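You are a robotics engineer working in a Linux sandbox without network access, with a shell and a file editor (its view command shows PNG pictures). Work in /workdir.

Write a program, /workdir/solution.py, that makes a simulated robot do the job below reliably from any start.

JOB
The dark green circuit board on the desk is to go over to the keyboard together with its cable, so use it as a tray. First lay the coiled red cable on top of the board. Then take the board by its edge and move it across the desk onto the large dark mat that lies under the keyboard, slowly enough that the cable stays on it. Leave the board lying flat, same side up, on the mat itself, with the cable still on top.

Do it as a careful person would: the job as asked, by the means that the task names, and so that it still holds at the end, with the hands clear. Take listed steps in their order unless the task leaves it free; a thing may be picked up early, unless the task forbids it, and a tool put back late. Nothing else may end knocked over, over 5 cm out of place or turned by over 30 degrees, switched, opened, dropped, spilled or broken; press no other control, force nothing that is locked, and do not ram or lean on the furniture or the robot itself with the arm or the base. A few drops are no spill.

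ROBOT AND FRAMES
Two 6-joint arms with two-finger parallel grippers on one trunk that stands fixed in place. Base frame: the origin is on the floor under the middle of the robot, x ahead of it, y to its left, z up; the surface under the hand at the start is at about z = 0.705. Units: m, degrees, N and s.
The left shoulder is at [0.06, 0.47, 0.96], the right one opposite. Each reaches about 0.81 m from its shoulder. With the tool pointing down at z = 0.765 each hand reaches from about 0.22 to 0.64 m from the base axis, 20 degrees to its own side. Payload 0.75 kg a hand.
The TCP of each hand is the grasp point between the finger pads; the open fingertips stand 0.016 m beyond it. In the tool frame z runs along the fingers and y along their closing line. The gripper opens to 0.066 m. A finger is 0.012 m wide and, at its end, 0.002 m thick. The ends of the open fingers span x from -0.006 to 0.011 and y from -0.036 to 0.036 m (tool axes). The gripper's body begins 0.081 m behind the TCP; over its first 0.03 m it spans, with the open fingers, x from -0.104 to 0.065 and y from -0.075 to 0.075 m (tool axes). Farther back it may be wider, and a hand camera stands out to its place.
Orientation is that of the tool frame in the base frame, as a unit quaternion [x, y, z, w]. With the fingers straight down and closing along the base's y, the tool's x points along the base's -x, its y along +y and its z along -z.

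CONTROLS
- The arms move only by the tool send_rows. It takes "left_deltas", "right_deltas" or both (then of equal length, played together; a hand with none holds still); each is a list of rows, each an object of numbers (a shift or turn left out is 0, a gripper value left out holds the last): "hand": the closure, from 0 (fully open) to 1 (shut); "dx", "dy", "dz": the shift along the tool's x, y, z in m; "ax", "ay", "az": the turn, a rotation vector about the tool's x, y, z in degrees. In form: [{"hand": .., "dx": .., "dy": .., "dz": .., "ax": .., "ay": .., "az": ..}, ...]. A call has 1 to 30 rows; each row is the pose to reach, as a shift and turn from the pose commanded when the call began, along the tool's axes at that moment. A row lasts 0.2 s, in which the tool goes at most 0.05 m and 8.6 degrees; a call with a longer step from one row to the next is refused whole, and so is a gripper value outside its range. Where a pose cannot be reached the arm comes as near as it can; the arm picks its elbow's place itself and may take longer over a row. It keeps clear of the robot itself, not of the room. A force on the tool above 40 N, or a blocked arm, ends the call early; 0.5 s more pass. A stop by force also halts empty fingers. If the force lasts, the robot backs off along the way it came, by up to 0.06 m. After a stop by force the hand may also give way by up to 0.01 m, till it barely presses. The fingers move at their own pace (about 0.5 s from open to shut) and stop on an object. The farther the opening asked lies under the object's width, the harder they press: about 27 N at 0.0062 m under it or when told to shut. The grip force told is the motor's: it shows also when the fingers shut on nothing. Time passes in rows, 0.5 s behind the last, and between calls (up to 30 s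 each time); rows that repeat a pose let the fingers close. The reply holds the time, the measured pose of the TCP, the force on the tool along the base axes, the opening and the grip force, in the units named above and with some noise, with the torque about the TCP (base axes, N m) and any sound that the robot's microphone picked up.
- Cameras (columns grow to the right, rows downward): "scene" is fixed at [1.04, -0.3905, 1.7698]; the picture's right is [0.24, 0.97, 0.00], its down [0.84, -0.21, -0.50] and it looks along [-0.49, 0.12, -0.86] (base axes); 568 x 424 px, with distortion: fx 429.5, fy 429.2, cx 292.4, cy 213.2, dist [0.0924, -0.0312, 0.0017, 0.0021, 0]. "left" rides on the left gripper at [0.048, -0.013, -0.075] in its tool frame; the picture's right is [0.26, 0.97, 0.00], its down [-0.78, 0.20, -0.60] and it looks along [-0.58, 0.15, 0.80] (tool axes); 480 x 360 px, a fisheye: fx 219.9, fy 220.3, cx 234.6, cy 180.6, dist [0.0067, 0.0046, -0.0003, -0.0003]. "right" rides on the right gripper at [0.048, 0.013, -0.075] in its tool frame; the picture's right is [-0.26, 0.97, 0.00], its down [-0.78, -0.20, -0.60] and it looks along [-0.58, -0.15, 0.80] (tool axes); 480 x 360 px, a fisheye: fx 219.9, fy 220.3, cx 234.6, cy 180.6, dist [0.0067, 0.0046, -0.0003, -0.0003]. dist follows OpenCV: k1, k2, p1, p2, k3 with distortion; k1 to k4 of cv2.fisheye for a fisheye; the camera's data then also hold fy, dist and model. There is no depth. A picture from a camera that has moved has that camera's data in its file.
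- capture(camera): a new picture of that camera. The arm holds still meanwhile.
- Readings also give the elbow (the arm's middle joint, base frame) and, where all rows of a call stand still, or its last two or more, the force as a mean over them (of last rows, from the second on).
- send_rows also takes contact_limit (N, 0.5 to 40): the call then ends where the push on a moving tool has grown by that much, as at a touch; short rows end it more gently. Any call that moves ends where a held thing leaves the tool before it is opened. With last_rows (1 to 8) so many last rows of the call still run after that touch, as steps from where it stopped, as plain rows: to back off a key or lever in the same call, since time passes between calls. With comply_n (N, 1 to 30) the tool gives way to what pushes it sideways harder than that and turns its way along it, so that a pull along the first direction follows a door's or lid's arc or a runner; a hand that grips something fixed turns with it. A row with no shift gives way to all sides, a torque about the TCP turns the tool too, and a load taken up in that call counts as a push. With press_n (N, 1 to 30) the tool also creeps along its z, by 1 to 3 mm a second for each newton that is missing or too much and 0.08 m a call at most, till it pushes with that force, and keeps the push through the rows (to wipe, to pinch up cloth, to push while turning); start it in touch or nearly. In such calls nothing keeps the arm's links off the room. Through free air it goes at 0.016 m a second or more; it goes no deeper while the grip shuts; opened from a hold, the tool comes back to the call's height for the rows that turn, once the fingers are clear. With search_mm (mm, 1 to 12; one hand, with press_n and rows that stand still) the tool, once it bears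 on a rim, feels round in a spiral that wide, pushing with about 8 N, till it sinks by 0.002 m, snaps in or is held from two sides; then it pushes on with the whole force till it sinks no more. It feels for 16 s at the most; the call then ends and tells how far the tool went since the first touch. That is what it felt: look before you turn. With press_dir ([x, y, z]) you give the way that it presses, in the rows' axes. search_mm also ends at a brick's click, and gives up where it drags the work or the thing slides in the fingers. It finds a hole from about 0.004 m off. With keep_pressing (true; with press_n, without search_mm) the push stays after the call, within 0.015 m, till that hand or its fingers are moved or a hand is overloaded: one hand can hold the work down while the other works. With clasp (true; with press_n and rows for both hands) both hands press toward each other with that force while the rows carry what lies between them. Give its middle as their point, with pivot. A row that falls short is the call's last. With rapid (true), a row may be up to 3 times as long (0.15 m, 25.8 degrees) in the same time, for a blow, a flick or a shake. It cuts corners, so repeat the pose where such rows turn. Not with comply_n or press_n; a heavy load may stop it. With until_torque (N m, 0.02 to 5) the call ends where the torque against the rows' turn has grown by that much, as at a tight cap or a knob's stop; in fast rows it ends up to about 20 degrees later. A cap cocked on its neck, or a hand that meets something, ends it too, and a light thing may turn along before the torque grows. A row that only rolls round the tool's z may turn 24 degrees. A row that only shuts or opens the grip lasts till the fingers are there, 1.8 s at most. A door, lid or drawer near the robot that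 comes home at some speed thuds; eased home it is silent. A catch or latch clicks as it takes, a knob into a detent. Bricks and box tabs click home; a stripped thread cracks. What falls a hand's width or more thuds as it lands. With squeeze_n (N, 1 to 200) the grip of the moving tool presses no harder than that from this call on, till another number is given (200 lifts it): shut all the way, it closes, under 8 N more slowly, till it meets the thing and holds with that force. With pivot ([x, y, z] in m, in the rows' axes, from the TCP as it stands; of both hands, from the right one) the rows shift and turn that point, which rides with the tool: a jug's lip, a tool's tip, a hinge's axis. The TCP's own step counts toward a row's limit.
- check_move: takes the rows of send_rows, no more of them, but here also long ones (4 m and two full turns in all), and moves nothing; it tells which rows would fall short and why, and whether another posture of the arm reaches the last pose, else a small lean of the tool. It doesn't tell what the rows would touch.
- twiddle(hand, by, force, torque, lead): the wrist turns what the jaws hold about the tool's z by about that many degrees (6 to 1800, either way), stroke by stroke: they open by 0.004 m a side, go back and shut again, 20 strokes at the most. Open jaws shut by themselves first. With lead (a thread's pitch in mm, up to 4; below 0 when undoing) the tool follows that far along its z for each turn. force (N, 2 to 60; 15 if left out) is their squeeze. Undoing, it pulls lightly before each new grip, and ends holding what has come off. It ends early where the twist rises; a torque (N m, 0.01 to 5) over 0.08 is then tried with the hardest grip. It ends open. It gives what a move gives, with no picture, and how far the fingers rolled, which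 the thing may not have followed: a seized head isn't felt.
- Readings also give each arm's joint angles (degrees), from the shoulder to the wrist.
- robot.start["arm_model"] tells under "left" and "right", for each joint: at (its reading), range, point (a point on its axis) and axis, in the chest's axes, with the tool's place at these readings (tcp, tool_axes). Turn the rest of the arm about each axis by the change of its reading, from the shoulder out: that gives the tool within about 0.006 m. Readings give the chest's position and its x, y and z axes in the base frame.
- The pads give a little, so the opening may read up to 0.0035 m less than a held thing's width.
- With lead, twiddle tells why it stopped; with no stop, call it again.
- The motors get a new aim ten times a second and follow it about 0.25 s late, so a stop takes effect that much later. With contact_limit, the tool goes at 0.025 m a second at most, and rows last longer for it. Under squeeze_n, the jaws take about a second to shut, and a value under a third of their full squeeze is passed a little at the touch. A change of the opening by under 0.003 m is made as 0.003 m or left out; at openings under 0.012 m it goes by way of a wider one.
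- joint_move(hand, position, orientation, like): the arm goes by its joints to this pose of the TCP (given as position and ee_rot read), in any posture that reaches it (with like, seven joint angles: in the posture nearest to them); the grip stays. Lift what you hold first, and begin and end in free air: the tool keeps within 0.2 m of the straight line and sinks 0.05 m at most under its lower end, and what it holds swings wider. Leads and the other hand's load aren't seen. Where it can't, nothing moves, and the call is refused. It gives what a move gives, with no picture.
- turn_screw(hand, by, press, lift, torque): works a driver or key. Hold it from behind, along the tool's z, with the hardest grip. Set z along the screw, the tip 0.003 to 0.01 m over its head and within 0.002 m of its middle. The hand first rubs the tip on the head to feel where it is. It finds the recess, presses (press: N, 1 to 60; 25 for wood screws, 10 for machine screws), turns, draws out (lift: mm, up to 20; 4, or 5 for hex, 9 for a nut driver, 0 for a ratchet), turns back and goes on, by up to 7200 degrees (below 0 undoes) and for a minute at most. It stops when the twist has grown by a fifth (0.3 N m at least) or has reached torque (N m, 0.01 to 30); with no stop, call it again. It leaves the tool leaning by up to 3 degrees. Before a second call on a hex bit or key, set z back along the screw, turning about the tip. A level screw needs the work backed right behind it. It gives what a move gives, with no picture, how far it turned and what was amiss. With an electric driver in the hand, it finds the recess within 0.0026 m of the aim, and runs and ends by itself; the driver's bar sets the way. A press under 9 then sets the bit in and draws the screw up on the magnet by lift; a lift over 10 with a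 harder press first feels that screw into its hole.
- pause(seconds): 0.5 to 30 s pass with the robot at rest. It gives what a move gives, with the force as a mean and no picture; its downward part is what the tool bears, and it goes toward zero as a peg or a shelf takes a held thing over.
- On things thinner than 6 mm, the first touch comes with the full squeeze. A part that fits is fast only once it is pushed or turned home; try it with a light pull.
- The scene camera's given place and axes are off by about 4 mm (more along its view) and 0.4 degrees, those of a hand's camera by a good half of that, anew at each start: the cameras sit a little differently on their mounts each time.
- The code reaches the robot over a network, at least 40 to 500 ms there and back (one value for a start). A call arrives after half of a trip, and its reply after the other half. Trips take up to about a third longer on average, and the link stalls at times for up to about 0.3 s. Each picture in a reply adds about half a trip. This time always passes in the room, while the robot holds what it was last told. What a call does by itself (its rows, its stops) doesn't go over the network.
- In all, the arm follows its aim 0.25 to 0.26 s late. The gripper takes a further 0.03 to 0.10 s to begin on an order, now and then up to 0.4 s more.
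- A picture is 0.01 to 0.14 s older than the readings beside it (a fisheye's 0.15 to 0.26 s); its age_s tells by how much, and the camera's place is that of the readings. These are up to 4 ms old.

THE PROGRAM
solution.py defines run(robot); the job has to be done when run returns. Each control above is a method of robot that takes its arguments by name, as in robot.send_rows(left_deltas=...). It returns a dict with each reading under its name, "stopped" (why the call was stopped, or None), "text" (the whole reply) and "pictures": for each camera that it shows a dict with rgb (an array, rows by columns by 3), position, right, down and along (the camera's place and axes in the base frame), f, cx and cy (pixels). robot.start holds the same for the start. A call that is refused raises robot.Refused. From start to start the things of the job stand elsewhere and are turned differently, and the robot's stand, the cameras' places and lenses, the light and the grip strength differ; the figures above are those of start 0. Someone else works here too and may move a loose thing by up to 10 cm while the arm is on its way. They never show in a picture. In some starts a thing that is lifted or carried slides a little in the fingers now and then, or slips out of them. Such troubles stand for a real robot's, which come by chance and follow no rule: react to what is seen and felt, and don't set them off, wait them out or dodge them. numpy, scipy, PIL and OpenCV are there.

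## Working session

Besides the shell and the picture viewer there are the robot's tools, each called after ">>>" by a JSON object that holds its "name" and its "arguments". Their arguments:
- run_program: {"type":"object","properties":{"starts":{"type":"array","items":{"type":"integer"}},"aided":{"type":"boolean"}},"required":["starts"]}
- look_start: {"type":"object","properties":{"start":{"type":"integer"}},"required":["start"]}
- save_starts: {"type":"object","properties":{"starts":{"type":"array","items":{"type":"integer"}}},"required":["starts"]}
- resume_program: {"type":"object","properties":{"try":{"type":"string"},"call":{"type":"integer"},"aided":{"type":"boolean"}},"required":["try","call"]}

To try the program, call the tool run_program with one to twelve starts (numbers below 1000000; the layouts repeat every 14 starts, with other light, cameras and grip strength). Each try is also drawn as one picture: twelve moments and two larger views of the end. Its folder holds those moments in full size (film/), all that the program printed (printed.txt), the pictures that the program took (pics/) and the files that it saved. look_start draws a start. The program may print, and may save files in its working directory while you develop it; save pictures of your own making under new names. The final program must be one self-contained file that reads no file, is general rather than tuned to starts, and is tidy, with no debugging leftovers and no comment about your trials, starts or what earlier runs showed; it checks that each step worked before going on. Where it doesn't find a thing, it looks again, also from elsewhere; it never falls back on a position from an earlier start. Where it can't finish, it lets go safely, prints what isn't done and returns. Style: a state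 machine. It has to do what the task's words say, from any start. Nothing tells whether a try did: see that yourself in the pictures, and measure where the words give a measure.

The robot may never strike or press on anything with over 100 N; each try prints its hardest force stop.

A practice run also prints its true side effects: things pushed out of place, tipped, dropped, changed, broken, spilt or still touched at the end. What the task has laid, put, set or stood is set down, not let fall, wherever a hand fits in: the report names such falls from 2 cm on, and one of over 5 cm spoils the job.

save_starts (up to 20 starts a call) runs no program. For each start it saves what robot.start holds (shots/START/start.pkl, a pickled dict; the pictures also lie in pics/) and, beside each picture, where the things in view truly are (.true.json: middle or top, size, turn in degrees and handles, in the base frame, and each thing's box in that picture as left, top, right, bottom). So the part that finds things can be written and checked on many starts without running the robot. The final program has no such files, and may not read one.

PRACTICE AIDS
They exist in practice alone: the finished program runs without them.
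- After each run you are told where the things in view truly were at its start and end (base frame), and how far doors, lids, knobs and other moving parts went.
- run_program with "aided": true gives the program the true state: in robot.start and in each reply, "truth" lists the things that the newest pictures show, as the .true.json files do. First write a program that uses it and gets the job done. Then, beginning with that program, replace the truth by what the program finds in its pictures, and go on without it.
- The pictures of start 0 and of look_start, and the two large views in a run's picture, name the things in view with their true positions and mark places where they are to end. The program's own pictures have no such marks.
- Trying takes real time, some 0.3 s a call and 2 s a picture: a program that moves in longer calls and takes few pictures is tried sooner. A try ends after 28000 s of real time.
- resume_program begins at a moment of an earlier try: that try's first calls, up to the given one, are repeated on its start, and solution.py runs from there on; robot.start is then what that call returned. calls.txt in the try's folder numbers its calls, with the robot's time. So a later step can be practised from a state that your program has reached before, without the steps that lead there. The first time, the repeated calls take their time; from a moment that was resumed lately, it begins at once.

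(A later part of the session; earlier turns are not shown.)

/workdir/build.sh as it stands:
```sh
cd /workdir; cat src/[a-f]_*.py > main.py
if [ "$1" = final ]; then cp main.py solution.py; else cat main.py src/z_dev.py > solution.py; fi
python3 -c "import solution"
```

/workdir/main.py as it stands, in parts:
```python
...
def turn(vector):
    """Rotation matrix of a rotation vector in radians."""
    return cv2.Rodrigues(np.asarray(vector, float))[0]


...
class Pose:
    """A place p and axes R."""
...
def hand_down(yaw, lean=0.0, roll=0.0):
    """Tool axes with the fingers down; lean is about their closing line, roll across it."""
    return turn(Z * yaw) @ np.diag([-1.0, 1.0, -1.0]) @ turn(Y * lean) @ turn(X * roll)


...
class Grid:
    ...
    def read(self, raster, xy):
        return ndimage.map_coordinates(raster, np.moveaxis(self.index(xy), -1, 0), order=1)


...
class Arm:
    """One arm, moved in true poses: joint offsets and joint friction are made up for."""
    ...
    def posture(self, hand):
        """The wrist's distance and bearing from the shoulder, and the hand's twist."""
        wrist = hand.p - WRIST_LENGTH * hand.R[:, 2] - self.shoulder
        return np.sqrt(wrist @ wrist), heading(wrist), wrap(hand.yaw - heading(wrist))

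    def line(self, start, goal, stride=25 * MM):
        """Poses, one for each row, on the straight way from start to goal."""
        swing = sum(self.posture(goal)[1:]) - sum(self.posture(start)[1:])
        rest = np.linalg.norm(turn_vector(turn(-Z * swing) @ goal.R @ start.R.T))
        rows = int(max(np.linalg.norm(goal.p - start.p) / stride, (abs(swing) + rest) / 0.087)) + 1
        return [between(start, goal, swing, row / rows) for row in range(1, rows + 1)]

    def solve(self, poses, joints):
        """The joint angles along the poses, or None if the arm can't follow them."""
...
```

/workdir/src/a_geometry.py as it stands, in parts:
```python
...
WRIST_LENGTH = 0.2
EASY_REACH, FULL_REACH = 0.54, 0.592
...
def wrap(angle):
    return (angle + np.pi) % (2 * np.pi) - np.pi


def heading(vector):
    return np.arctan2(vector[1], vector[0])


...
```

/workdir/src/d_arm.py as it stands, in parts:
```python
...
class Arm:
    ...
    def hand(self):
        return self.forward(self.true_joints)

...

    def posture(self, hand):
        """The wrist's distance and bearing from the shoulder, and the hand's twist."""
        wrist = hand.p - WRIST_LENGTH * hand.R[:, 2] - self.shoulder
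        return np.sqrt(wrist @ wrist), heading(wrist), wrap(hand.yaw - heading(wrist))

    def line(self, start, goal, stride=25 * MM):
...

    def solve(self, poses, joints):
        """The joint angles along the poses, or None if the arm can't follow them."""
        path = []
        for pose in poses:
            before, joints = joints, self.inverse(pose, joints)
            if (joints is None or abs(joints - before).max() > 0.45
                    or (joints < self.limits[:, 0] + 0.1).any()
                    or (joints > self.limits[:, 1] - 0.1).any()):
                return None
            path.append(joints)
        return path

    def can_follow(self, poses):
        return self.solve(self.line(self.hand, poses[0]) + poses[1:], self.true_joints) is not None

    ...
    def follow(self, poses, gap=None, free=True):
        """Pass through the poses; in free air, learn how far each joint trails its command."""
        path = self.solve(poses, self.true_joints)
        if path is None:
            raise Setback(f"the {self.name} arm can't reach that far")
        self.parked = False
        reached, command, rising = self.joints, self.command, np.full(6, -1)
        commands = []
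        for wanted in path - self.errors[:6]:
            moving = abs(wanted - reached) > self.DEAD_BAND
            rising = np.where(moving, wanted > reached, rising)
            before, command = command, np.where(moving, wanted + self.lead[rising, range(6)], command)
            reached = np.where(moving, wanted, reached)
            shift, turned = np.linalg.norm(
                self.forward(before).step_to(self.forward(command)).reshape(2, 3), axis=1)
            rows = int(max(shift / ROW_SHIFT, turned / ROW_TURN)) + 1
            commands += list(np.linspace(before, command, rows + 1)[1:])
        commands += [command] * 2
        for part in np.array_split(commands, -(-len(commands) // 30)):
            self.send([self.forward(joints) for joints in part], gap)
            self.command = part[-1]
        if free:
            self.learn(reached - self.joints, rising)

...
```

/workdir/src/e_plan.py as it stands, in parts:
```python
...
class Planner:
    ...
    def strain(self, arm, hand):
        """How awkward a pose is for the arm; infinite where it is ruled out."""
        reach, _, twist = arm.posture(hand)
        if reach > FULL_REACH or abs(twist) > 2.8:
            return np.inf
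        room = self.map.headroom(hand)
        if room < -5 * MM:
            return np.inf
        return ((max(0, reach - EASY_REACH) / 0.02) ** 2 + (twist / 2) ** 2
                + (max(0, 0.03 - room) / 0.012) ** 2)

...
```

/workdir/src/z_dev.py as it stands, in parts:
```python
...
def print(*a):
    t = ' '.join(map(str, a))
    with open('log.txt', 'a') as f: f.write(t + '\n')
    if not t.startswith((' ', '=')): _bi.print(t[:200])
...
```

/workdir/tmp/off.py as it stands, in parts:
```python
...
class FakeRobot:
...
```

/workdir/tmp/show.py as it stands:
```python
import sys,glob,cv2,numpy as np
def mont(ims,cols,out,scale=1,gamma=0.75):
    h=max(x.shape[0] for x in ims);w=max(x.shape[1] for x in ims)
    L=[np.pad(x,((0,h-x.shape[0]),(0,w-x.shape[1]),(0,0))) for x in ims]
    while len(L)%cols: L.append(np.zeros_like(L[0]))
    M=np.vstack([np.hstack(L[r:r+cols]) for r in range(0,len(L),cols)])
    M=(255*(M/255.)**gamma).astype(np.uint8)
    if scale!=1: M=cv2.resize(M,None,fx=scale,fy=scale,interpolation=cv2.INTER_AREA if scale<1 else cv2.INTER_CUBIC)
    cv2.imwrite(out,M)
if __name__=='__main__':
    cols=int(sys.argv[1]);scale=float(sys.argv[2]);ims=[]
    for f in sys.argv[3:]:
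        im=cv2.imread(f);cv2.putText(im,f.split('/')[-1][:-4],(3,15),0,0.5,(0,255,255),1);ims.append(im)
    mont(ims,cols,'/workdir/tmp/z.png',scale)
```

```bash
cd /workdir && cat src/a_geometry.py src/c_map.py
```

```text
"""Lay the coiled cable on the circuit board, then carry the board onto the desk mat.

The board is held by the upright metal bracket along its short edge. Its small bright
parts serve as landmarks: they give its pose and calibrate the arms and their cameras.
"""
import itertools

import cv2
import numpy as np
from scipy import ndimage
from scipy.optimize import least_squares
from scipy.spatial.transform import Rotation

MM = 0.001
X, Y, Z = np.eye(3)

# The workplace. A handlebar overhangs the desk's left end; its place is given from the
# mat's front left corner.
DESK_HEIGHT = 0.705
WORK_AREA = (0.16, 0.82, -0.50, 0.66)
MAT_THICKNESS = 2 * MM
KEY_HEIGHT = 22 * MM
KEYBOARD_RIM, PALM_REST = 24 * MM, 30 * MM
HANDLEBAR_END = np.array([0.28, 0.465, 0.12])
HANDLEBAR_RADIUS = 20 * MM
DECK_FRONT, DECK_TOP = 0.175, 0.835
TRAVEL_HEIGHT = 0.885

# The board's frame: origin under its middle, y toward the bracket, z up.
BOARD_HALF = np.array([62, 83]) * MM
BOARD_RIM = np.array([(x, y, 0) for x in np.linspace(-1, 1, 5) for y in np.linspace(-1, 1, 7)
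                      if max(abs(x), abs(y)) == 1]) * (*BOARD_HALF, 0)
BRACKET_Y = 82.2 * MM
BRACKET_HEIGHT = 18 * MM
SPECK_HEIGHT = 2.6 * MM
SPECKS = np.array([
    (5.3, 54.3), (-11.4, 53.2), (6.3, 48.1), (-49.2, 42.6), (-33.5, 41.0), (8.8, 34.0),
    (-30.4, 32.4), (-32.8, 22.5), (16.8, 13.4), (-48.2, 12.4), (-45.4, 10.0), (26.2, 5.9),
    (33.2, 5.0), (37.5, -8.1), (-22.1, -13.5), (-27.7, -16.4), (27.2, -17.8), (41.3, -18.2),
    (44.9, -23.4), (-45.0, -32.5), (4.0, -33.1), (53.6, -35.4), (-11.6, -41.6), (14.6, -41.9),
    (45.5, -42.0), (39.5, -43.4), (40.7, -49.1), (8.4, -49.5), (-49.3, -50.0), (-25.9, -53.3),
    (27.2, -72.0), (16.9, -63.1), (33.3, 50.3)]) * MM
CAPACITOR_HEIGHT = 7.7 * MM
CAPACITORS = np.array([(-36.1, 61), (-24, 65), (0.1, 65), (12.2, 61), (36.2, 61), (48.3, 65)]) * MM
LANDMARKS = np.array([(*spot, SPECK_HEIGHT) for spot in SPECKS]
                     + [(*spot, CAPACITOR_HEIGHT) for spot in CAPACITORS])
CONNECTORS = np.array([(-19, -76, 21, -68), (-40, 44, -19, 53)]) * MM

# The cable's frame: origin under the middle of its coil, x toward the plugs, z up.
COIL_RADIUS = 28.5 * MM
COIL_MID_HEIGHT = 5.5 * MM
PLUG_REACH = 78 * MM

# The hand, in the tool frame.
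FULL_GAP = 66 * MM
ROW_SHIFT, ROW_TURN = 45 * MM, np.radians(8)
WRIST_LENGTH = 0.2
EASY_REACH, FULL_REACH = 0.54, 0.592
TIP = np.array([4, 0, 16]) * MM
TIP_HALF_WIDTH = 6 * MM
FINGER_HULL = np.array([
    (14, -2, 19), (14, 5, 19), (-7, -2, 17), (-7, 5, 17), (18, -2, -30), (23, 30, -28),
    (26, 46, -40), (26, 46, -70), (22, -2, -70), (-24, -2, -40), (-24, 46, -40),
    (-30, -2, -80), (-30, 46, -80)]) * MM
BODY_CORNERS = np.array(list(itertools.product((-104, 65), (-75, 75), (-81,)))) * MM
HAND_POINTS = np.array(
    list(itertools.product(np.linspace(-104, 65, 7), np.linspace(-75, 75, 5), (-81, -110, -140)))
    + list(itertools.product((-25, 25), (-65, 0, 65), (-45,))) + [(0, -35, 16), (0, 35, 16)]) * MM


# ---------------------------------------------------------------- geometry

def turn(vector):
    """Rotation matrix of a rotation vector in radians."""
    return cv2.Rodrigues(np.asarray(vector, float))[0]


def turn_vector(matrix):
    return Rotation.from_matrix(matrix).as_rotvec()


def wrap(angle):
    return (angle + np.pi) % (2 * np.pi) - np.pi


def heading(vector):
    return np.arctan2(vector[1], vector[0])


class Pose:
    """A place p and axes R."""

    def __init__(self, p=(0, 0, 0), R=np.eye(3)):
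        self.p, self.R = np.array(p, float), np.array(R, float)

    @staticmethod
    def level(x, y, z, yaw):
        return Pose((x, y, z), turn(Z * yaw))

    def __mul__(self, other):
        return Pose(self.at(other.p), self.R @ other.R)

    def at(self, points):
        return np.asarray(points) @ self.R.T + self.p

    def inverse(self):
        return Pose(-self.R.T @ self.p, self.R.T)

    def raised(self, height):
        return Pose(self.p + Z * height, self.R)

    def nudged(self, step):
        """The pose after a shift and turn along its own axes."""
        return self * Pose(step[:3], turn(step[3:]))

    def step_to(self, other):
        relative = self.inverse() * other
        return np.r_[relative.p, turn_vector(relative.R)]

    @property
    def yaw(self):
        """The turn about the vertical, for upright things and for hands pointing down."""
        (a, b), (c, d) = self.R[:2, :2]
        return np.arctan2(c - b, a + d) if self.R[2, 2] > 0 else np.arctan2(-c - b, d - a)

    @property
    def tilt(self):
        return np.arccos(min(1.0, abs(self.R[2, 2])))


def hand_down(yaw, lean=0.0, roll=0.0):
    """Tool axes with the fingers down; lean is about their closing line, roll across it."""
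    return turn(Z * yaw) @ np.diag([-1.0, 1.0, -1.0]) @ turn(Y * lean) @ turn(X * roll)


def between(start, goal, swing, share):
    """The pose part of the way from start to goal, swinging about the vertical by swing."""
    rest = turn_vector(turn(-Z * swing) @ goal.R @ start.R.T)
    return Pose(start.p + share * (goal.p - start.p),
                turn(Z * swing * share) @ turn(rest * share) @ start.R)


class Grid:
    """A raster on the plane z = 0 of a frame; rows run along x and columns along y."""

    def __init__(self, area, cell, frame=Pose()):
        self.cell, self.frame = cell, frame
        self.corner = np.array(area[::2])
        self.shape = tuple(int(round(n)) + 1 for n in (np.array(area[1::2]) - self.corner) / cell)

    def place(self, index):
        return self.corner + np.asarray(index) * self.cell

    def index(self, xy):
        return (np.asarray(xy) - self.corner) / self.cell

    def places(self):
        return self.place(np.moveaxis(np.indices(self.shape), 0, -1))

    def points(self, xy=None):
        """Places on the grid, or else all of its cells, as points in the base frame."""
        xy = self.places() if xy is None else xy
        return xy @ self.frame.R[:, :2].T + self.frame.p

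    def read(self, raster, xy):
        return ndimage.map_coordinates(raster, np.moveaxis(self.index(xy), -1, 0), order=1)


def square(centre, half):
    return (centre[0] - half, centre[0] + half, centre[1] - half, centre[1] + half)


# ---------------------------------------------------------------- the desk and its mat

def outline(board):
    """Points round the board's edge, on the plane of the desk."""
    return board.at(BOARD_RIM)[:, :2]


def opened(mask, radius):
    return cv2.morphologyEx(mask.astype(np.uint8), cv2.MORPH_OPEN, disc(radius)) > 0


def largest_patch(mask):
    labels, count = ndimage.label(mask)
    return labels == 1 + np.bincount(labels.ravel(), minlength=2)[1:].argmax() if count else mask


def chequering(rgb, seen):
    """How much the brightness changes in two directions at once, as it does over keys."""
    dx, dy = np.gradient(blur(np.log(rgb.mean(axis=2) + 8), 1))
    dx, dy = np.array([dx, dy]) * cv2.erode(seen.astype(np.uint8), disc(2))
    xx, xy, yy = (blur(term, 5) / blur(seen, 5).clip(0.5) for term in (dx * dx, dx * dy, dy * dy))
    return np.sqrt(((xx + yy) / 2 - np.hypot((xx - yy) / 2, xy)).clip(0))


class DeskMap:
    """Where the mat lies, which part of it the keyboard covers, and where the desk ends."""

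    def __init__(self):
        self.grid = Grid(WORK_AREA, 2 * MM)
        self.warmth = np.full(self.grid.shape, np.nan)
        self.pattern = np.zeros(self.grid.shape)
        self.mat_depth = self.keyboard_distance = self.corner = None

    def update(self, views, desk, board):
        """Take in new pictures; what the board hides keeps its earlier values."""
        on_board = abs(board.inverse().at(self.grid.points())[..., :2]) < BOARD_HALF + 22 * MM
        uncovered = ~on_board.all(axis=-1)
        warmth, pattern = np.full((2, *self.grid.shape), np.nan)
        for view in views:
            rgb, seen = view.flatten(Grid(WORK_AREA, self.grid.cell, Pose(Z * desk)))
            tint = median(128 + 128 * tints(blur(rgb, 1))[0], 7) / 128 - 1
            warmth = np.fmin(warmth, np.where(seen & uncovered, tint, np.nan))
            rgb, seen = view.flatten(Grid(WORK_AREA, self.grid.cell, Pose(Z * (desk + KEY_HEIGHT))))
            pattern = np.fmax(pattern, np.where(seen & uncovered, chequering(rgb, seen), np.nan))
        self.warmth = np.where(np.isnan(warmth), self.warmth, warmth)
        self.pattern = np.where(np.isnan(pattern), self.pattern, pattern)
        return self.segment()

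    def segment(self):
        cool = largest_patch(opened(self.warmth < -0.1, 5))
        if cool.sum() * self.grid.cell ** 2 < 0.03:
            return False
        mat = opened(self.warmth < np.median(self.warmth[cool]) + 0.23, 5)
        mat = ndimage.binary_fill_holes(largest_patch(mat))
        keys = largest_patch(opened(mat & (self.pattern > 0.038), 7))
        if keys.sum() * self.grid.cell ** 2 < 0.006:
            return False
        keys |= np.roll(keys, -int(PALM_REST / self.grid.cell), axis=0)
        distance = ndimage.distance_transform_edt
        self.mat_depth = (distance(np.pad(mat, 1))[1:-1, 1:-1] - distance(~mat)) * self.grid.cell
        self.keyboard_distance = distance(~keys) * self.grid.cell - KEYBOARD_RIM
        wood = opened(self.warmth > 0.3, 5)
        border = self.grid.place(np.argwhere(mat & (distance(~wood) < 6)))
        if not len(border):
            return False
        side = np.percentile(border[:, 1], 80)
        self.corner = np.array([border[abs(border[:, 1] - side) < 0.015, 0].min(), side])
        return True

    def mat_margin(self, board):
        """How far the board stays inside the mat's edge; negative where it sticks out."""
        return self.grid.read(self.mat_depth, outline(board)).min()

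    def keyboard_margin(self, board):
        return self.grid.read(self.keyboard_distance, outline(board)).min()

    def off_mat(self, board):
        return self.grid.read(self.mat_depth, outline(board)).max() < -5 * MM

    def front_margin(self, board):
        return outline(board)[:, 0].min() - self.corner[0]

    def headroom(self, hand):
        """The room between the hand and the desk, the robot's own deck and the handlebar."""
        points = hand.at(HAND_POINTS)
        from_bar = points - np.r_[self.corner + HANDLEBAR_END[:2], DESK_HEIGHT + HANDLEBAR_END[2]]
        from_bar[:, 1] = from_bar[:, 1].clip(max=0)
        from_deck = np.maximum(points[:, 0] - DECK_FRONT, points[:, 2] - DECK_TOP)
        return min(np.sqrt((from_bar ** 2).sum(axis=1).min()) - HANDLEBAR_RADIUS, from_deck.min(),
                   hand.at(BODY_CORNERS)[:, 2].min() - DESK_HEIGHT - KEY_HEIGHT)
```

```bash
cd /workdir && cat src/b_vision.py; cat tmp/off.py; cat tmp/p1.py; cat tmp/lg.sh
```

```text
# ---------------------------------------------------------------- pictures

def camera_pose(picture):
    axes = np.stack([picture[name] for name in ("right", "down", "along")], axis=1)
    return Pose(picture["position"], Rotation.from_matrix(axes).as_matrix())


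class View:
    """A picture with the pose of its camera and the mask of its usable pixels."""

    def __init__(self, picture, camera):
        self.picture, self.camera = picture, camera
        self.rgb = picture["rgb"].astype(np.float32)
        self.fisheye = picture.get("model") == "fisheye"
        height, width = self.rgb.shape[:2]
        self.usable = np.full((height, width), 0 if self.fisheye else 1, np.uint8)
        if self.fisheye:
            cv2.circle(self.usable, (width // 2, height // 2), int(0.48 * width), 1, -1)

    def hide_fingers(self, hand, gap):
        for side in (1, -1):
            hull = self.pixels(hand.at((FINGER_HULL + Y * gap / 2) * (1, side, 1)))
            cv2.fillConvexPoly(self.usable, cv2.convexHull(hull.astype(np.int32)), 0)

    def pixels(self, points):
        x, y, z = np.moveaxis(self.camera.inverse().at(points), -1, 0)
        lens, k = self.picture, self.picture["dist"]
        if self.fisheye:
            radius = np.hypot(x, y) + 1e-12
            angle = np.arctan2(radius, z)
            scale = angle * np.polyval([k[3], k[2], k[1], k[0], 1], angle ** 2) / radius
            u, v = x * scale, y * scale
        else:
            x, y = x / np.maximum(z, 0.01), y / np.maximum(z, 0.01)
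            r2 = np.minimum(x * x + y * y, 1.5)
            scale = np.polyval([k[4], k[1], k[0], 1], r2)
            u = x * scale + 2 * k[2] * x * y + k[3] * (r2 + 2 * x * x)
            v = y * scale + k[2] * (r2 + 2 * y * y) + 2 * k[3] * x * y
        return np.stack([lens["f"] * u + lens["cx"], lens["fy"] * v + lens["cy"]], axis=-1)

    def flatten(self, grid):
        """The picture as it lies on the grid, and which cells it shows."""
        pixels = self.pixels(grid.points()).astype(np.float32)
        pixels_per_cell = self.picture["f"] * grid.cell / abs(self.camera.p[2] - grid.frame.p[2])
        rgb = blur(self.rgb, 0.35 * pixels_per_cell) if pixels_per_cell > 1.3 else self.rgb
        flat = cv2.remap(rgb, pixels, None, cv2.INTER_CUBIC, borderMode=cv2.BORDER_REPLICATE)
        return flat.clip(0, 255), cv2.remap(self.usable, pixels, None, cv2.INTER_NEAREST) > 0


def blur(raster, sigma):
    return cv2.GaussianBlur(np.asarray(raster, np.float32), (0, 0), sigma)


def median(raster, size):
    return cv2.medianBlur(raster.clip(0, 255).astype(np.uint8), size).astype(np.float32)


def disc(radius):
    return cv2.getStructuringElement(cv2.MORPH_ELLIPSE, (2 * radius + 1, 2 * radius + 1))


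def correlate(raster, kernel):
    return cv2.filter2D(np.asarray(raster, np.float32), -1, np.asarray(kernel, np.float32),
                        borderType=cv2.BORDER_CONSTANT)


def summits(raster, peaks):
    """The places of a raster's peaks to a fraction of a cell."""
    def beside(shift):
        return np.transpose([raster[tuple((peaks + shift * axis).T)] for axis in np.eye(2, dtype=int)])

    return peaks + 0.5 * (beside(-1) - beside(1)) / (beside(-1) - 2 * beside(0) + beside(1) - 1e-6)


def tints(rgb):
    """Warmth (red against blue) and redness (high on red, low on wood and on grey)."""
    red, green, blue = np.moveaxis(np.log(rgb + 8), -1, 0)
    return red - blue, red - 2 * green + blue


def woodiness(rgb):
    warmth, redness = tints(rgb)
    return np.clip((warmth - 0.05) / 0.25, 0, 1) * np.clip((0.5 - redness) / 0.15, 0, 1)


# ---------------------------------------------------------------- finding the board

def board_stencils(yaw, cell):
    """Rasters of the board's inside, the band round it and its bright parts."""
    half = cell * int(0.125 / cell)
    x, y = np.moveaxis(Grid(square((0, 0), half), cell / 3).places() @ turn(Z * yaw)[:2, :2], -1, 0)
    outside = np.maximum(abs(x) - BOARD_HALF[0], abs(y) - BOARD_HALF[1])
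    bright = np.zeros(x.shape, np.float32)
    for x0, y0, x1, y1 in CONNECTORS:
        bright += (x0 < x) & (x < x1) & (y0 < y) & (y < y1)
    for spots, radius in ((CAPACITORS, 3 * MM), (SPECKS, 1.3 * MM)):
        for spot in spots:
            bright += (x - spot[0]) ** 2 + (y - spot[1]) ** 2 < radius ** 2
    layers = (outside < -4 * MM, (2 * MM < outside) & (outside < 18 * MM), blur(bright, 3))
    return [blur(layer, 1.2)[::3, ::3] for layer in layers]


STENCIL_CELL = 3 * MM
STENCILS = [(yaw, board_stencils(yaw, STENCIL_CELL)) for yaw in np.radians(range(0, 360, 6))]


def board_candidates(view, desk, area=WORK_AREA, count=4):
    """Likely (score, pose) of the board, by its outline on wood and its bright parts."""
    grid = Grid(area, STENCIL_CELL, Pose(Z * (desk + 4 * MM)))
    rgb, seen = view.flatten(grid)
    wood = (woodiness(rgb) - 0.5) * seen
    bright = (rgb[..., 1] - median(rgb[..., 1], 9)).clip(0, 60) * seen * (wood < 0.3)
    bright = blur(bright, 0.7)
    best, best_yaw = np.full(grid.shape, -1.0), np.zeros(grid.shape)
    for yaw, (inside, band, parts) in STENCILS:
        size = inside.sum()
        parts = (parts - (parts * inside).sum() / size) * inside
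        spread = correlate(bright ** 2, inside) - correlate(bright, inside) ** 2 / size
        pattern = correlate(bright, parts) / np.sqrt((spread.clip(0) + size) * (parts ** 2).sum())
        score = pattern + 0.5 * correlate(wood, band / band.sum() - inside / size)
        best_yaw[score > best] = yaw
        best = np.maximum(best, score)
    peaks = np.argwhere(best == ndimage.maximum_filter(best, 9))
    peaks = sorted(map(tuple, peaks), key=lambda peak: -best[peak])[:count]
    return [(best[peak], Pose.level(*grid.place(peak), desk, best_yaw[peak])) for peak in peaks]


def bright_spots(light, allowed, size):
    """The cells of the bright spots of about that size."""
    response = blur(light, size) - blur(light, 2.2 * size)
    peaks = (response == ndimage.maximum_filter(response, 7)) & (response > 2) & allowed
    peaks[[0, -1]] = peaks[:, [0, -1]] = False
    strongest = np.sort(response[peaks])[::-1]
    if len(strongest) > 15:
        peaks &= response > 0.3 * strongest[15]
    return summits(response, np.argwhere(peaks))


def align_specks(grid, expected, found):
    """The expected specks, turned, scaled and shifted a little to cover the found ones."""
    empty = np.ones(grid.shape, bool)
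    empty[tuple(grid.index(found).round().astype(int).T)] = False
    reach, margin = 28, 80
    near = np.exp(-(ndimage.distance_transform_edt(empty) * grid.cell / (2 * MM)) ** 2)
    near = np.pad(near, reach + margin)
    best, aligned = -1.0, expected
    for yaw, scale in itertools.product(np.radians(np.arange(-9, 9.1, 1.5)), (0.95, 1.0, 1.05)):
        model = scale * expected @ turn(Z * yaw)[:2, :2].T
        votes = sum(near[i:i + 2 * reach + 1, j:j + 2 * reach + 1]
                    for i, j in grid.index(model).round().astype(int) + margin)
        if votes.max() > best:
            shift = np.array(np.unravel_index(votes.argmax(), votes.shape)) - reach
            best, aligned = votes.max(), model + shift * grid.cell
    return aligned


def fit_pose(view, guess, landmarks, pixels, tilt_spread):
    """(pose, misfit, information) near the guess that puts the landmarks on the pixels."""
    stay = 1 / np.array([0.05, 0.05, 0.01, tilt_spread, tilt_spread, 0.3])
    spread = np.where(landmarks[:, 2:] > SPECK_HEIGHT, 0.5, 0.25)

    def misfit(step):
        errors = view.pixels(guess.nudged(step).at(landmarks)) - pixels
        return np.r_[(errors / spread).ravel(), step * stay]

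    fit = least_squares(misfit, np.zeros(6), loss="soft_l1", x_scale=0.01)
    return guess.nudged(fit.x), np.median(abs(fit.fun[:-6])), fit.jac[:-6].T @ fit.jac[:-6]


def fit_board(view, board, exact=False):
    """The board's pose near the given one and its information matrix, or None.

    An exact guess is not searched round, so that a few landmarks are enough to confirm it.
    """
    is_speck = np.arange(len(LANDMARKS)) < len(SPECKS)
    for attempt, gate in enumerate(np.array([3, 2.5, 1.8, 1.3]) * MM):
        grid = Grid((-0.08, 0.08, -0.1, 0.085), 0.5 * MM, board * Pose(Z * SPECK_HEIGHT))
        rgb, seen = view.flatten(grid)
        seen &= (median(255 * woodiness(rgb), 21) < 128) & (blur(tints(rgb)[1], 2) < 0.3)
        specks, discs = (bright_spots(rgb[..., 1], seen, size) for size in (1.8, 3.6))
        if len(specks) < 7:
            return None
        found = grid.place(np.r_[specks, discs])
        rays = LANDMARKS - board.inverse().at(view.camera.p)
        slopes = (rays[:, :2] / rays[:, 2:]).clip(-3, 3)
        expected = LANDMARKS[:, :2] + slopes * (SPECK_HEIGHT - LANDMARKS[:, 2:])
        if not (attempt or exact):
            expected = align_specks(grid, expected, found[:len(specks)])
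        distances = np.linalg.norm(expected[:, None] - found[None], axis=2)
        distances[is_speck, len(specks):] = distances[~is_speck, :len(specks)] = np.inf
        nearest = distances.argmin(axis=1)
        mutual = distances.argmin(axis=0)[nearest] == np.arange(len(LANDMARKS))
        matched = mutual & (distances.min(axis=1) < gate)
        if matched.sum() < 7:
            return None
        pixels = view.pixels(grid.points(found[nearest[matched]]))
        board, misfit, information = fit_pose(view, board, LANDMARKS[matched], pixels, 0.06)
    visible = (grid.read(seen.astype(np.float32), expected) > 0.5).sum()
    needed = max(7, 0.3 * visible) if exact else max(9, 0.5 * visible)
    return (board, information) if matched.sum() >= needed and misfit < 1.4 else None


class BoardFace:
    """The board's face as one picture showed it, to follow it where few landmarks show."""

    PATCH, REACH = 12, 18

    def __init__(self, view, board):
        grid, self.detail, seen = self.fine_detail(view, board)
        x, y = np.moveaxis(grid.places(), -1, 0)
        seen &= (abs(x) < BOARD_HALF[0] - 2 * MM) & (-BOARD_HALF[1] < y) & (y < BRACKET_Y)
        whole = cv2.erode(seen.astype(np.uint8), disc(self.PATCH - 3))
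        corners = cv2.goodFeaturesToTrack(self.detail, 70, 0.01, 9, mask=whole, blockSize=9)
        self.corners = [] if corners is None else corners[:, 0, ::-1].astype(int)

    @staticmethod
    def fine_detail(view, board):
        grid = Grid((-0.08, 0.08, -0.1, 0.1), 0.5 * MM, board * Pose(Z * SPECK_HEIGHT))
        rgb, seen = view.flatten(grid)
        seen &= blur(tints(rgb)[1], 2) < 0.3
        light = np.log(rgb[..., 1] + 8) * seen
        detail = blur(light, 1) / blur(seen, 1).clip(0.01) - blur(light, 6) / blur(seen, 6).clip(0.01)
        return grid, detail * seen, seen

    def matches(self, detail):
        """Pairs of cells: where a patch of the face lay, and where it lies in the detail."""
        size, reach = self.PATCH, self.PATCH + self.REACH
        for i, j in self.corners:
            score = cv2.matchTemplate(detail[i - reach:i + reach + 1, j - reach:j + reach + 1],
                                      self.detail[i - size:i + size + 1, j - size:j + size + 1],
                                      cv2.TM_CCOEFF_NORMED)
            peak = np.array(np.unravel_index(score.argmax(), score.shape))
            if score.max() > 0.6 and abs(peak - self.REACH).max() < self.REACH:
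                yield (i, j), summits(score, peak[None])[0] + (i, j) - self.REACH

    def track(self, view, board):
        """The board's pose near the given one and of the same tilt, or None."""
        for _ in range(3):
            grid, detail, _ = self.fine_detail(view, board)
            pairs = grid.place(np.reshape(list(self.matches(detail)), (-1, 2, 2)))
            if len(pairs) < 7:
                return None
            _, agree = cv2.estimateAffine2D(pairs[:, 0] / MM, pairs[:, 1] / MM,
                                            ransacReprojThreshold=0.8)
            before, after = pairs[agree.ravel() > 0].transpose(1, 0, 2)
            if len(before) < max(7, 0.4 * len(pairs)):
                return None
            landmarks = np.c_[before, np.full(len(before), SPECK_HEIGHT)]
            pixels = view.pixels(grid.points(after))
            board, misfit, _ = fit_pose(view, board, landmarks, pixels, 1e-5)
        return board if misfit < 4 else None


# ---------------------------------------------------------------- finding the cable

def find_cable(view, support, area=WORK_AREA):
    """(contrast, pose) of the red coil lying at the height support, or None."""
    grid = Grid(area, 2 * MM, Pose(Z * (support + COIL_MID_HEIGHT)))
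    rgb, seen = view.flatten(grid)
    red = tints(rgb)[1].clip(0.1, 0.7) * seen
    radius = np.linalg.norm(Grid(square((0, 0), 50 * MM), grid.cell).places(), axis=2)
    wall = abs(radius - COIL_RADIUS) < 4 * MM
    beside = (abs(radius - COIL_RADIUS) > 8 * MM) & (radius < 48 * MM)
    shown = correlate(seen, wall / wall.sum())
    contrast = (correlate(red, wall / wall.sum()) / shown.clip(0.45)
                - correlate(red, beside) / correlate(seen, beside).clip(1)) * (shown > 0.3)
    if contrast.max() < 0.1:
        return None
    centre = grid.place(np.unravel_index(contrast.argmax(), grid.shape))

    grid = Grid(square(centre, 0.1), MM, grid.frame)
    rgb, seen = view.flatten(grid)
    red = np.clip((tints(rgb)[1] - 0.25) / 0.25, 0, 1) * seen
    angles = np.radians(range(0, 360, 5))
    spokes = np.c_[np.cos(angles), np.sin(angles)]
    radii = COIL_RADIUS + np.arange(-9, 10) * MM
    for _ in range(4):
        rays = centre + spokes[:, None] * radii[:, None]
        profile = grid.read(red, rays)
        clear = grid.read(seen.astype(np.float32), rays).min(axis=1) > 0.5
        width = profile.sum(axis=1)
        good = clear & (width > 1.5) & (width > 0.6 * np.percentile(width, 85))
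        if good.sum() < 15:
            return None
        bulge = (profile[good] @ radii) / width[good] - COIL_RADIUS
        terms = np.c_[spokes[good], np.ones(good.sum())]
        centre = centre + np.linalg.solve(terms.T @ terms + np.diag([0.1, 0.1, 2]),
                                          terms.T @ bulge)[:2]
    plugs = grid.read(red, centre + spokes[:, None] * (np.arange(42, 70) * MM)[:, None]).sum(axis=1)
    side = spokes[ndimage.uniform_filter1d(plugs, 9, mode="wrap").argmax()]
    plugs = (plugs * (spokes @ side > 0.7)).clip(0, 10)
    yaw = heading(plugs @ spokes)
    return contrast.max(), Pose.level(*centre, support, yaw)


import pickle,json,sys,glob,types
sys.path.insert(0,'/workdir/tmp')
from show import mont
exec(open('/workdir/main.py').read())
np.set_printoptions(precision=2, suppress=True, linewidth=200)
def loadpic(f):
    p=json.load(open(f[:-4]+'.json'));p['rgb']=cv2.imread(f)[...,::-1].copy();return p
class FakeRobot:
    Refused=RuntimeError
    def __init__(s,k): s.start=pickle.load(open(f'/workdir/shots/{k%14}/start.pkl','rb'))
import os,re
fm=lambda p:p and '(%.1f %.1f %.1f yaw %.1f tilt %.1f)' % (*(p.p * 1000), np.degrees(p.yaw), np.degrees(p.tilt))
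class Run:
    """pictures of a run by call number, with the arm errors from the log"""
    def __init__(s,name):
        s.name=name;s.k=int(name.split('start')[1]);s.log=open(f'/workdir/runs/{name}/log.txt').read().split('\n')
        calls=[int(l.split()[0]) for l in open(f'/workdir/runs/{name}/calls.txt') if 'capture' in l]
        files=[f for f in sorted(glob.glob(f'/workdir/runs/{name}/pics/*.png')) if not os.path.basename(f).startswith('000')]
        s.pics=dict(zip(calls,files));s.arms={}
    def state(s,call):
        best=None
        for l in s.log:
            m=re.match(r'\s+(\d+) board .*\((\S+) (\S+) (\S+) yaw (\S+) tilt \S+\) desk (\S+) \[([^]]*)\] \[([^]]*)\]',l)
            if m and int(m[1])<=call: best=m
        m=best
        return Pose.level(*[float(m[i])/1000 for i in (2,3,4)],np.radians(float(m[5]))),float(m[6])/1000,np.r_[np.radians(np.array(m[7].split(),float)),np.array(m[8].split(),float)/1000,0,0,0]
    def view(s,call,gap=0.066,at=None):
        f=s.pics[call];n='left' if 'left' in f else 'right'
        if n not in s.arms: s.arms[n]=Arm(FakeRobot(s.k),n)
        a=s.arms[n];a.errors=s.state(at or call)[2];a.gap=gap
        return a.view(loadpic(f))[0]
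# offline: which cable/board placements have a way?
exec(open('/workdir/tmp/off.py').read())
import time,copy
r=Run('013_start19')
rb=FakeRobot(5);arms=[Arm(rb,'left'),Arm(rb,'right')]
m=DeskMap();b=r.state(14)[0]
cs=sorted(r.pics)[4:7];print(cs)
print(m.update([r.view(c) for c in cs],.705,b),m.corner)
pickle.dump(m.__dict__|{'grid':None},open('tmp/map5.pkl','wb'))
pl=Planner(arms,m)
rng=np.random.default_rng(0)
for k in range(16):
    a=rng.uniform(-2,1);c=Pose.level(.436+.1*np.cos(a),.0+.1*np.sin(a),.705,rng.uniform(0,6.28))
    t=time.time();n=[];cc=c
    for hop in range(3):
        try: arm,g,seat=pl.cable_way(cc,b,.705)
        except Setback as e: n.append(str(e));break
        n.append('%s tilt %.0f reach %.3f %.3f %s'%(arm.name,np.degrees(g.tilt),arm.posture(cc*g)[0],arm.posture(b*seat*g)[0],'ON %.0f'%np.degrees(seat.yaw) if lies_on(seat,Pose()) else fm(b*seat)))
        if lies_on(seat,Pose()): break
        cc=b*seat
    print(fm(c),n,'%.1fs'%(time.time()-t))
# usage: lg.sh run from-pattern lines
sed -n "/$2/,\$p" runs/$1/log.txt | sed 's/desk [0-9.]* \[[^]]*\] \[[^]]*\]//; s/np.float64//; s/ rot \[[^]]*\]//' | cut -c1-190 | head -$3
```

```bash
cd /workdir && cat > tmp/k1.py <<'EOF'
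exec(open('/workdir/tmp/off.py').read())
rb=FakeRobot(5);a=Arm(rb,'left')
np.set_printoptions(precision=3)
print(np.degrees(a.zero));print(np.degrees(a.limits));print(a.pivots);print(a.axes);print(a.tool.p)
for x in (0.2,0.25,0.3,0.35,0.4,0.45,0.5,0.55,0.6):
  row=[]
  for lean in (-40,-30,-20,-10,0,10,20):
    R=turn(-Y*np.radians(-lean))@hand_down(0)
    h=Pose(a.shoulder*[1,1,0]+[x,0,.72],R)
    p=a.solve(a.line(a.hand,h),a.joints)
    row.append('%5.3f/%4s'%(a.posture(h)[0],'-' if p is None else '%.0f'%np.degrees(p[-1][4])))
  print(x,row)
EOF
python3 tmp/k1.py; sh tmp/lg.sh 014_start19 '== take_cable' 60
```

```text
[46.26 29.7  67.44  0.06 83.6  46.14]
[[-175.  175.]
 [-104.   70.]
 [   2.  178.]
 [-175.  175.]
 [-105.  126.]
 [-175.  175.]]
[[0.06  0.47  0.912]
 [0.06  0.47  0.96 ]
 [0.199 0.325 1.191]
 [0.336 0.182 1.166]
 [0.405 0.11  1.154]
 [0.403 0.111 1.049]]
[[ 0.     0.    -1.   ]
 [ 0.723  0.691  0.   ]
 [ 0.723  0.691  0.   ]
 [-0.686  0.717  0.124]
 [ 0.723  0.691 -0.001]
 [ 0.01  -0.009  1.   ]]
[0.403 0.112 0.954]
0.2 ['0.112/   -', '0.120/   -', '0.141/   -', '0.171/   -', '0.204/   7', '0.239/  22', '0.273/  35']
0.25 ['0.149/   -', '0.164/   -', '0.189/   -', '0.220/  -1', '0.253/  14', '0.288/  29', '0.323/  42']
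0.3 ['0.192/   -', '0.211/   -', '0.237/   -', '0.269/   6', '0.303/  21', '0.337/  36', '0.372/  49']
0.35 ['0.238/   -', '0.259/   -', '0.286/   -', '0.318/  13', '0.352/  28', '0.387/  43', '0.422/  56']
0.4 ['0.285/   -', '0.307/   -', '0.336/   4', '0.368/  20', '0.402/  35', '0.437/  50', '0.471/  64']
0.45 ['0.333/   -', '0.356/   -', '0.385/  11', '0.417/  27', '0.452/  43', '0.487/  58', '0.521/  73']
0.5 ['0.381/   -', '0.406/   2', '0.435/  19', '0.467/  35', '0.502/  51', '0.536/  67', '0.571/   -']
0.55 ['0.430/   -', '0.455/  10', '0.484/  27', '0.517/  44', '0.551/  61', '0.586/   -', '0.621/   -']
0.6 ['0.479/   2', '0.504/  18', '0.534/  36', '0.567/  55', '0.601/   -', '0.636/   -', '0.670/   -']
== take_cable call 16 t 36
   18 cable (443.1 9.9 704.6 yaw 94.7 tilt 0.0) rel (141.2 -183.4 -0.0 yaw 174.3 tilt 0.0)
  forced left (2.8 28.9 20.7 yaw -175.0 tilt 40.0) (398.0 200.0 705.6 yaw 120.0 tilt 0.0)
   19 l to (414.2 10.4 785.2 yaw -80.3 tilt 40.0) miss [ 2.8 -2.6  4.5] F [-7  7  6] gap 66.0
   20 cable (444.3 8.0 704.6 yaw 83.8 tilt 0.0) rel (143.3 -182.6 -0.0 yaw 163.4 tilt 0.0)
   21 l to (415.3 8.4 755.2 yaw -80.3 tilt 40.0) miss [ 2.2 -0.4  1.8] F [-9 10  7] gap 28.1
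   22 cable (444.7 8.1 704.6 yaw 96.1 tilt 0.0) rel (143.4 -182.2 -0.0 yaw 175.8 tilt 0.0)
   23 l to (415.7 8.5 725.2 yaw -80.3 tilt 40.0) miss [ 0.5 -0.2  0.6] F [-8 10  9] gap 28.1
   24 cable (445.1 5.3 704.6 yaw 97.6 tilt 0.0) rel (146.2 -182.3 -0.0 yaw 177.2 tilt 0.0)
   25 gap 0.0 -> 11.6 force 28.9 hand (417.0 8.0 726.2 yaw -80.5 tilt 40.1)
   26 l to (417.0 8.0 756.2 yaw -80.5 tilt 40.1) miss [-0.4 -0.1 -2.1] F [ 11 -13 -12] gap 11.6
== shift_cable call 26 t 55
   27 l to (370.6 190.4 756.9 yaw -55.0 tilt 40.0) miss [ 2. -1.  5.] F [  6  -5 -13] gap 11.6
   28 gap 28.0 -> 27.7 force 0.0 hand (374.1 190.2 762.9 yaw -54.8 tilt 40.7)
   29 l to (374.1 190.2 792.9 yaw -54.8 tilt 40.7) miss [ 1.1 -0.5  4.7] F [  8  -4 -12] gap 27.7
shift_cable: the left arm can't reach that far
== recover call 29 t 62
== inspect call 29 t 62
   32 board [38, 0.3] True True (598.0 182.0 704.7 yaw -79.7 tilt 0.0)   T:c 388,218,712 y116 t0 s 595,172,714 y-80 t0
   32 cable None None
== take_cable call 32 t 69
   34 cable (398.9 207.9 704.7 yaw 118.1 tilt 0.0) rel (-61.1 -191.3 -0.0 yaw -162.2 tilt 0.0)
  cable way left grip (16.8 23.6 20.7 yaw 155.0 tilt 40.0) seat (-0.0 10.0 5.0 yaw -90.0 tilt 0.0) reach 0.340 0.503
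   36 l to (370.2 211.7 785.4 yaw -86.9 tilt 40.0) miss [ 2.  -1.   3.1] F [-7  4  7] gap 65.7
   37 cable (399.5 205.0 704.7 yaw 111.4 tilt 0.0) rel (-58.2 -191.2 -0.0 yaw -168.9 tilt 0.0)
   38 l to (370.8 208.7 755.4 yaw -86.9 tilt 40.0) miss [-0.4 -1.1  0.3] F [-8  5  8] gap 27.7
   39 cable (400.1 204.0 704.7 yaw 117.3 tilt 0.0) rel (-57.0 -190.8 -0.0 yaw -163.0 tilt 0.0)
   40 l to (371.4 207.7 725.4 yaw -86.9 tilt 40.0) miss [ 0.  -0.9  0.5] F [-8  4  9] gap 27.7
   41 cable (402.7 198.4 704.7 yaw 120.8 tilt 0.0) rel (-51.1 -189.2 -0.0 yaw -159.5 tilt 0.0)
   42 gap 0.0 -> 12.2 force 28.7 hand (372.8 206.1 725.6 yaw -86.9 tilt 40.2)
   43 l to (372.8 206.1 755.6 yaw -86.9 tilt 40.2) miss [-1.2  0.1  0.1] F [  9  -4 -14] gap 12.2
== lay_cable call 43 t 90
lay_cable: the left arm can't reach that far
== recover call 43 t 90
   44 l to (371.4 206.9 755.9 yaw -86.9 tilt 40.1) miss [-1.6 -0.1 -0.4] F [  8  -4 -12] gap 12.2
   45 l to (371.4 206.9 725.9 yaw -86.9 tilt 40.1) miss [-0.2 -0.7 -0.1] F [-7  2 10] gap 12.2
   46 gap 28.0 -> 28.4 force 0.1 hand (372.5 206.3 725.8 yaw -87.1 tilt 40.1)
   47 l to (372.5 206.3 755.8 yaw -87.1 tilt 40.1) miss [0.5 0.9 0.3] F [ 10  -4 -13] gap 28.4
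== inspect call 47 t 97
   50 board [38, 0.3] True True (598.0 182.0 704.8 yaw -79.6 tilt 0.0)   T:c 399,216,712 y109 t0 s 595,172,714 y-80 t0
   50 cable None None
== take_cable call 50 t 106
   52 cable (407.6 205.6 704.8 yaw 110.9 tilt 0.0) rel (-57.6 -183.0 -0.0 yaw -169.5 tilt 0.0)
  cable way left grip (7.2 28.1 20.7 yaw -25.0 tilt 40.0) seat (0.0 -28.0 5.0 yaw 90.0 tilt 0.0) reach 0.509 0.459
   54 l to (378.8 202.4 785.4 yaw 85.9 tilt 40.0) miss [ 1.  -0.5  1.5] F [-8 11  6] gap 66.0
   55 cable (408.1 207.8 704.8 yaw 112.8 tilt 0.0) rel (-59.6 -182.2 -0.0 yaw -167.6 tilt 0.0)
   56 l to (379.3 204.5 755.4 yaw 85.9 tilt 40.0) miss [1.6 0.2 1.2] F [-9  9  7] gap 28.1
   57 cable (408.3 208.3 704.8 yaw 116.6 tilt 0.0) rel (-60.1 -181.8 -0.0 yaw -163.8 tilt 0.0)
   58 l to (379.5 205.1 725.4 yaw 85.9 tilt 40.0) miss [-0.3 -0.2 -0.2] F [-11  14  10] gap 28.1
   59 cable (408.8 210.1 704.8 yaw 125.7 tilt 0.0) rel (-61.7 -181.0 -0.0 yaw -154.7 tilt 0.0)
   60 gap 0.0 -> 12.5 force 28.7 hand (379.7 203.6 725.1 yaw 85.9 tilt 39.7)
   61 l to (379.7 203.6 755.1 yaw 85.9 tilt 39.7) miss [ 0.1  0.4 -3.9] F [  9 -12 -11] gap 12.5
== lay_cable call 61 t 126
   62 l to (570.7 207.0 755.2 yaw -14.8 tilt 39.9) miss [-1.9 -1.4 -1.3] F [-7  2  7] gap 12.5
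   63 watch True [20, 2.0] (599.1 181.7 704.8 yaw -79.1 tilt 0.0)
   64 l to (571.6 206.5 730.2 yaw -14.3 tilt 39.9) miss [-0.2  0.4  0.1] F [-9  5 12] gap 12.5
   65 gap 28.0 -> 28.4 force 0.1 hand (571.5 206.8 730.4 yaw -14.2 tilt 39.5)
   66 l to (571.5 206.8 760.4 yaw -14.2 tilt 39.5) miss [-0.7 -1.1 -1.4] F [ 11  -7 -14] gap 28.4
== inspect call 66 t 138
   69 board [30, 0.4] True True (598.0 182.1 704.6 yaw -79.6 tilt 0.0)   T:c 583,170,717 y7 t0 s 595,172,714 y-80 t0
```

```bash
cd /workdir && python3 - <<'EOF'
import re
def sub(f,a,b):
    s=open(f).read(); assert s.count(a)==1,(f,a,s.count(a)); open(f,'w').write(s.replace(a,b))
sub('src/d_arm.py','''    def posture(self, hand):
        """The wrist's distance and bearing from the shoulder, and the hand's twist."""
        wrist = hand.p - WRIST_LENGTH * hand.R[:, 2] - self.shoulder
        return np.sqrt(wrist @ wrist), heading(wrist), wrap(hand.yaw - heading(wrist))
''','''    def wrist(self, hand):
        return hand.p - WRIST_LENGTH * hand.R[:, 2] - self.shoulder

    def posture(self, hand):
        """The wrist's distance and bearing from the shoulder, and the hand's twist."""
        wrist = self.wrist(hand)
        return np.sqrt(wrist @ wrist), heading(wrist), wrap(hand.yaw - heading(wrist))

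    def wrist_bend(self, hand):
        """How much steeper the hand stands than the forearm; at zero the wrist locks."""
        wrist, fingers = self.wrist(hand), hand.R[:, 2]
        reach, outward = np.sqrt(wrist @ wrist), wrist[:2] / np.hypot(*wrist[:2])
        forearm_dip = np.arccos(min(1.0, reach / ARM_LENGTH)) - np.arcsin(wrist[2] / reach)
        return np.arctan2(-fingers[2], fingers[:2] @ outward) - forearm_dip
''')
sub('src/d_arm.py','''    def solve(self, poses, joints):
        """The joint angles along the poses, or None if the arm can't follow them."""
        path = []
''','''    def solve(self, poses, margin):
        """The joint angles along the poses, that far within their limits, or None."""
        path, joints = [], self.true_joints
''')
sub('src/d_arm.py','''                    or (joints < self.limits[:, 0] + 0.1).any()
                    or (joints > self.limits[:, 1] - 0.1).any()):''','''                    or (joints < self.limits[:, 0] + margin).any()
                    or (joints > self.limits[:, 1] - margin).any()):''')
sub('src/d_arm.py','''self.solve(self.line(self.hand, poses[0]) + poses[1:], self.true_joints) is not None''','''self.solve(self.line(self.hand, poses[0]) + poses[1:], margin=0.2) is not None''')
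sub('src/d_arm.py','''path = self.solve(poses, self.true_joints)''','''path = self.solve(poses, margin=0.05)''')
sub('src/a_geometry.py','''WRIST_LENGTH = 0.2
''','''ARM_LENGTH, WRIST_LENGTH = 0.606, 0.2
''')
sub('src/e_plan.py','''        if reach > FULL_REACH or abs(twist) > 2.8:''','''        if reach > FULL_REACH or abs(twist) > 2.8 or arm.wrist_bend(hand) < 0.25:''')
EOF
sh build.sh && cat > tmp/k1.py <<'EOF'
exec(open('/workdir/tmp/off.py').read())
rb=FakeRobot(5);a=Arm(rb,'left')
np.set_printoptions(precision=3)
for x in (0.25,0.35,0.45,0.55,0.58,0.6,0.62):
  row=[]
  for lean in (-40,-30,-20,-10,0,10,20):
    R=turn(-Y*np.radians(-lean))@hand_down(0)
    h=Pose(a.shoulder*[1,1,0]+[x,0,.72],R)
    p=a.solve(a.line(a.hand,h),0.05)
    row.append('%5.3f %.0f/%4s'%(a.posture(h)[0],np.degrees(a.wrist_bend(h)),'-' if p is None else '%.0f e%.0f'%tuple(np.degrees(p[-1][[4,2]]))))
  print(x,row)
EOF
python3 tmp/k1.py
```

```text
0.25 ['0.149 -61/   -', '0.164 -38/   -', '0.189 -18/   -', '0.220 -0/-1 e149', '0.253 16/14 e142', '0.288 30/29 e134', '0.323 43/42 e127']
0.35 ['0.238 -38/   -', '0.259 -20/   -', '0.286 -2/   -', '0.318 14/13 e128', '0.352 29/28 e120', '0.387 43/43 e112', '0.422 57/56 e103']
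0.45 ['0.333 -22/   -', '0.356 -5/   -', '0.385 12/11 e112', '0.417 28/27 e104', '0.452 43/43 e95', '0.487 58/58 e84', '0.521 74/73 e73']
0.55 ['0.430 -6/   -', '0.455 10/10 e94', '0.484 27/27 e85', '0.517 44/44 e74', '0.551 61/61 e60', '0.586 81/   -', '0.621 105/   -']
0.58 ['0.460 -2/   -', '0.485 15/15 e85', '0.514 32/32 e75', '0.547 50/50 e62', '0.581 70/70 e44', '0.616 96/   -', '0.650 105/   -']
0.6 ['0.479 2/2 e87', '0.504 19/18 e78', '0.534 36/36 e67', '0.567 55/55 e52', '0.601 79/   -', '0.636 96/   -', '0.670 106/   -']
0.62 ['0.499 5/5 e80', '0.524 23/22 e71', '0.554 41/41 e59', '0.587 61/   -', '0.621 86/   -', '0.656 96/   -', '0.690 106/   -']
```

```bash
cd /workdir && sed -i 's/margin=0.2) is not None/margin=0.08) is not None/; s/self.solve(poses, margin=0.05)/self.solve(poses, margin=0.02)/' src/d_arm.py && sh build.sh && python3 tmp/p1.py
```

```text
[12, 14, 16]
True [ 0.31 -0.08]
(535.6 -8.9 705.0 yaw 97.1 tilt 0.0) ['left tilt 30 reach 0.577 0.573 ON -90'] 0.1s
(405.8 -95.3 705.0 yaw 5.9 tilt 0.0) ['left tilt 30 reach 0.570 0.485 ON 90'] 0.1s
(526.5 42.6 705.0 yaw -31.6 tilt 0.0) ['left tilt 20 reach 0.560 0.522 ON 90'] 0.1s
(534.4 -17.9 705.0 yaw -97.5 tilt 0.0) ['left tilt 30 reach 0.582 0.538 ON 70'] 0.1s
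(529.3 -36.1 705.0 yaw -23.5 tilt 0.0) ['left tilt 40 reach 0.566 0.486 ON 90'] 0.1s
(526.2 43.3 705.0 yaw 1.0 tilt 0.0) ['left tilt 20 reach 0.559 0.516 ON 90'] 0.1s
(520.1 54.1 705.0 yaw 12.1 tilt 0.0) ['left tilt 20 reach 0.548 0.522 ON 90'] 0.1s
(534.2 18.8 705.0 yaw 63.2 tilt 0.0) ['left tilt 30 reach 0.552 0.545 ON 90'] 0.1s
(519.1 55.6 705.0 yaw -165.2 tilt 0.0) ['left tilt 30 reach 0.555 0.530 ON -90'] 0.0s
(481.3 -89.2 705.0 yaw 152.1 tilt 0.0) ['left tilt 40 reach 0.573 0.536 ON -70'] 0.1s
(402.3 -94.1 705.0 yaw 44.7 tilt 0.0) ['left tilt 30 reach 0.556 0.545 ON 90'] 0.1s
(536.0 1.2 705.0 yaw -127.1 tilt 0.0) ['left tilt 30 reach 0.567 0.554 ON -90'] 0.0s
(534.8 -15.3 705.0 yaw 138.1 tilt 0.0) ['left tilt 30 reach 0.576 0.530 ON -90'] 0.1s
(490.7 83.7 705.0 yaw -7.1 tilt 0.0) ['left tilt 10 reach 0.538 0.547 ON 90'] 0.1s
(535.8 5.7 705.0 yaw -126.0 tilt 0.0) ['left tilt 30 reach 0.564 0.554 ON -90'] 0.0s
(535.8 6.5 705.0 yaw 139.9 tilt 0.0) ['left tilt 30 reach 0.561 0.530 ON -90'] 0.1s
```

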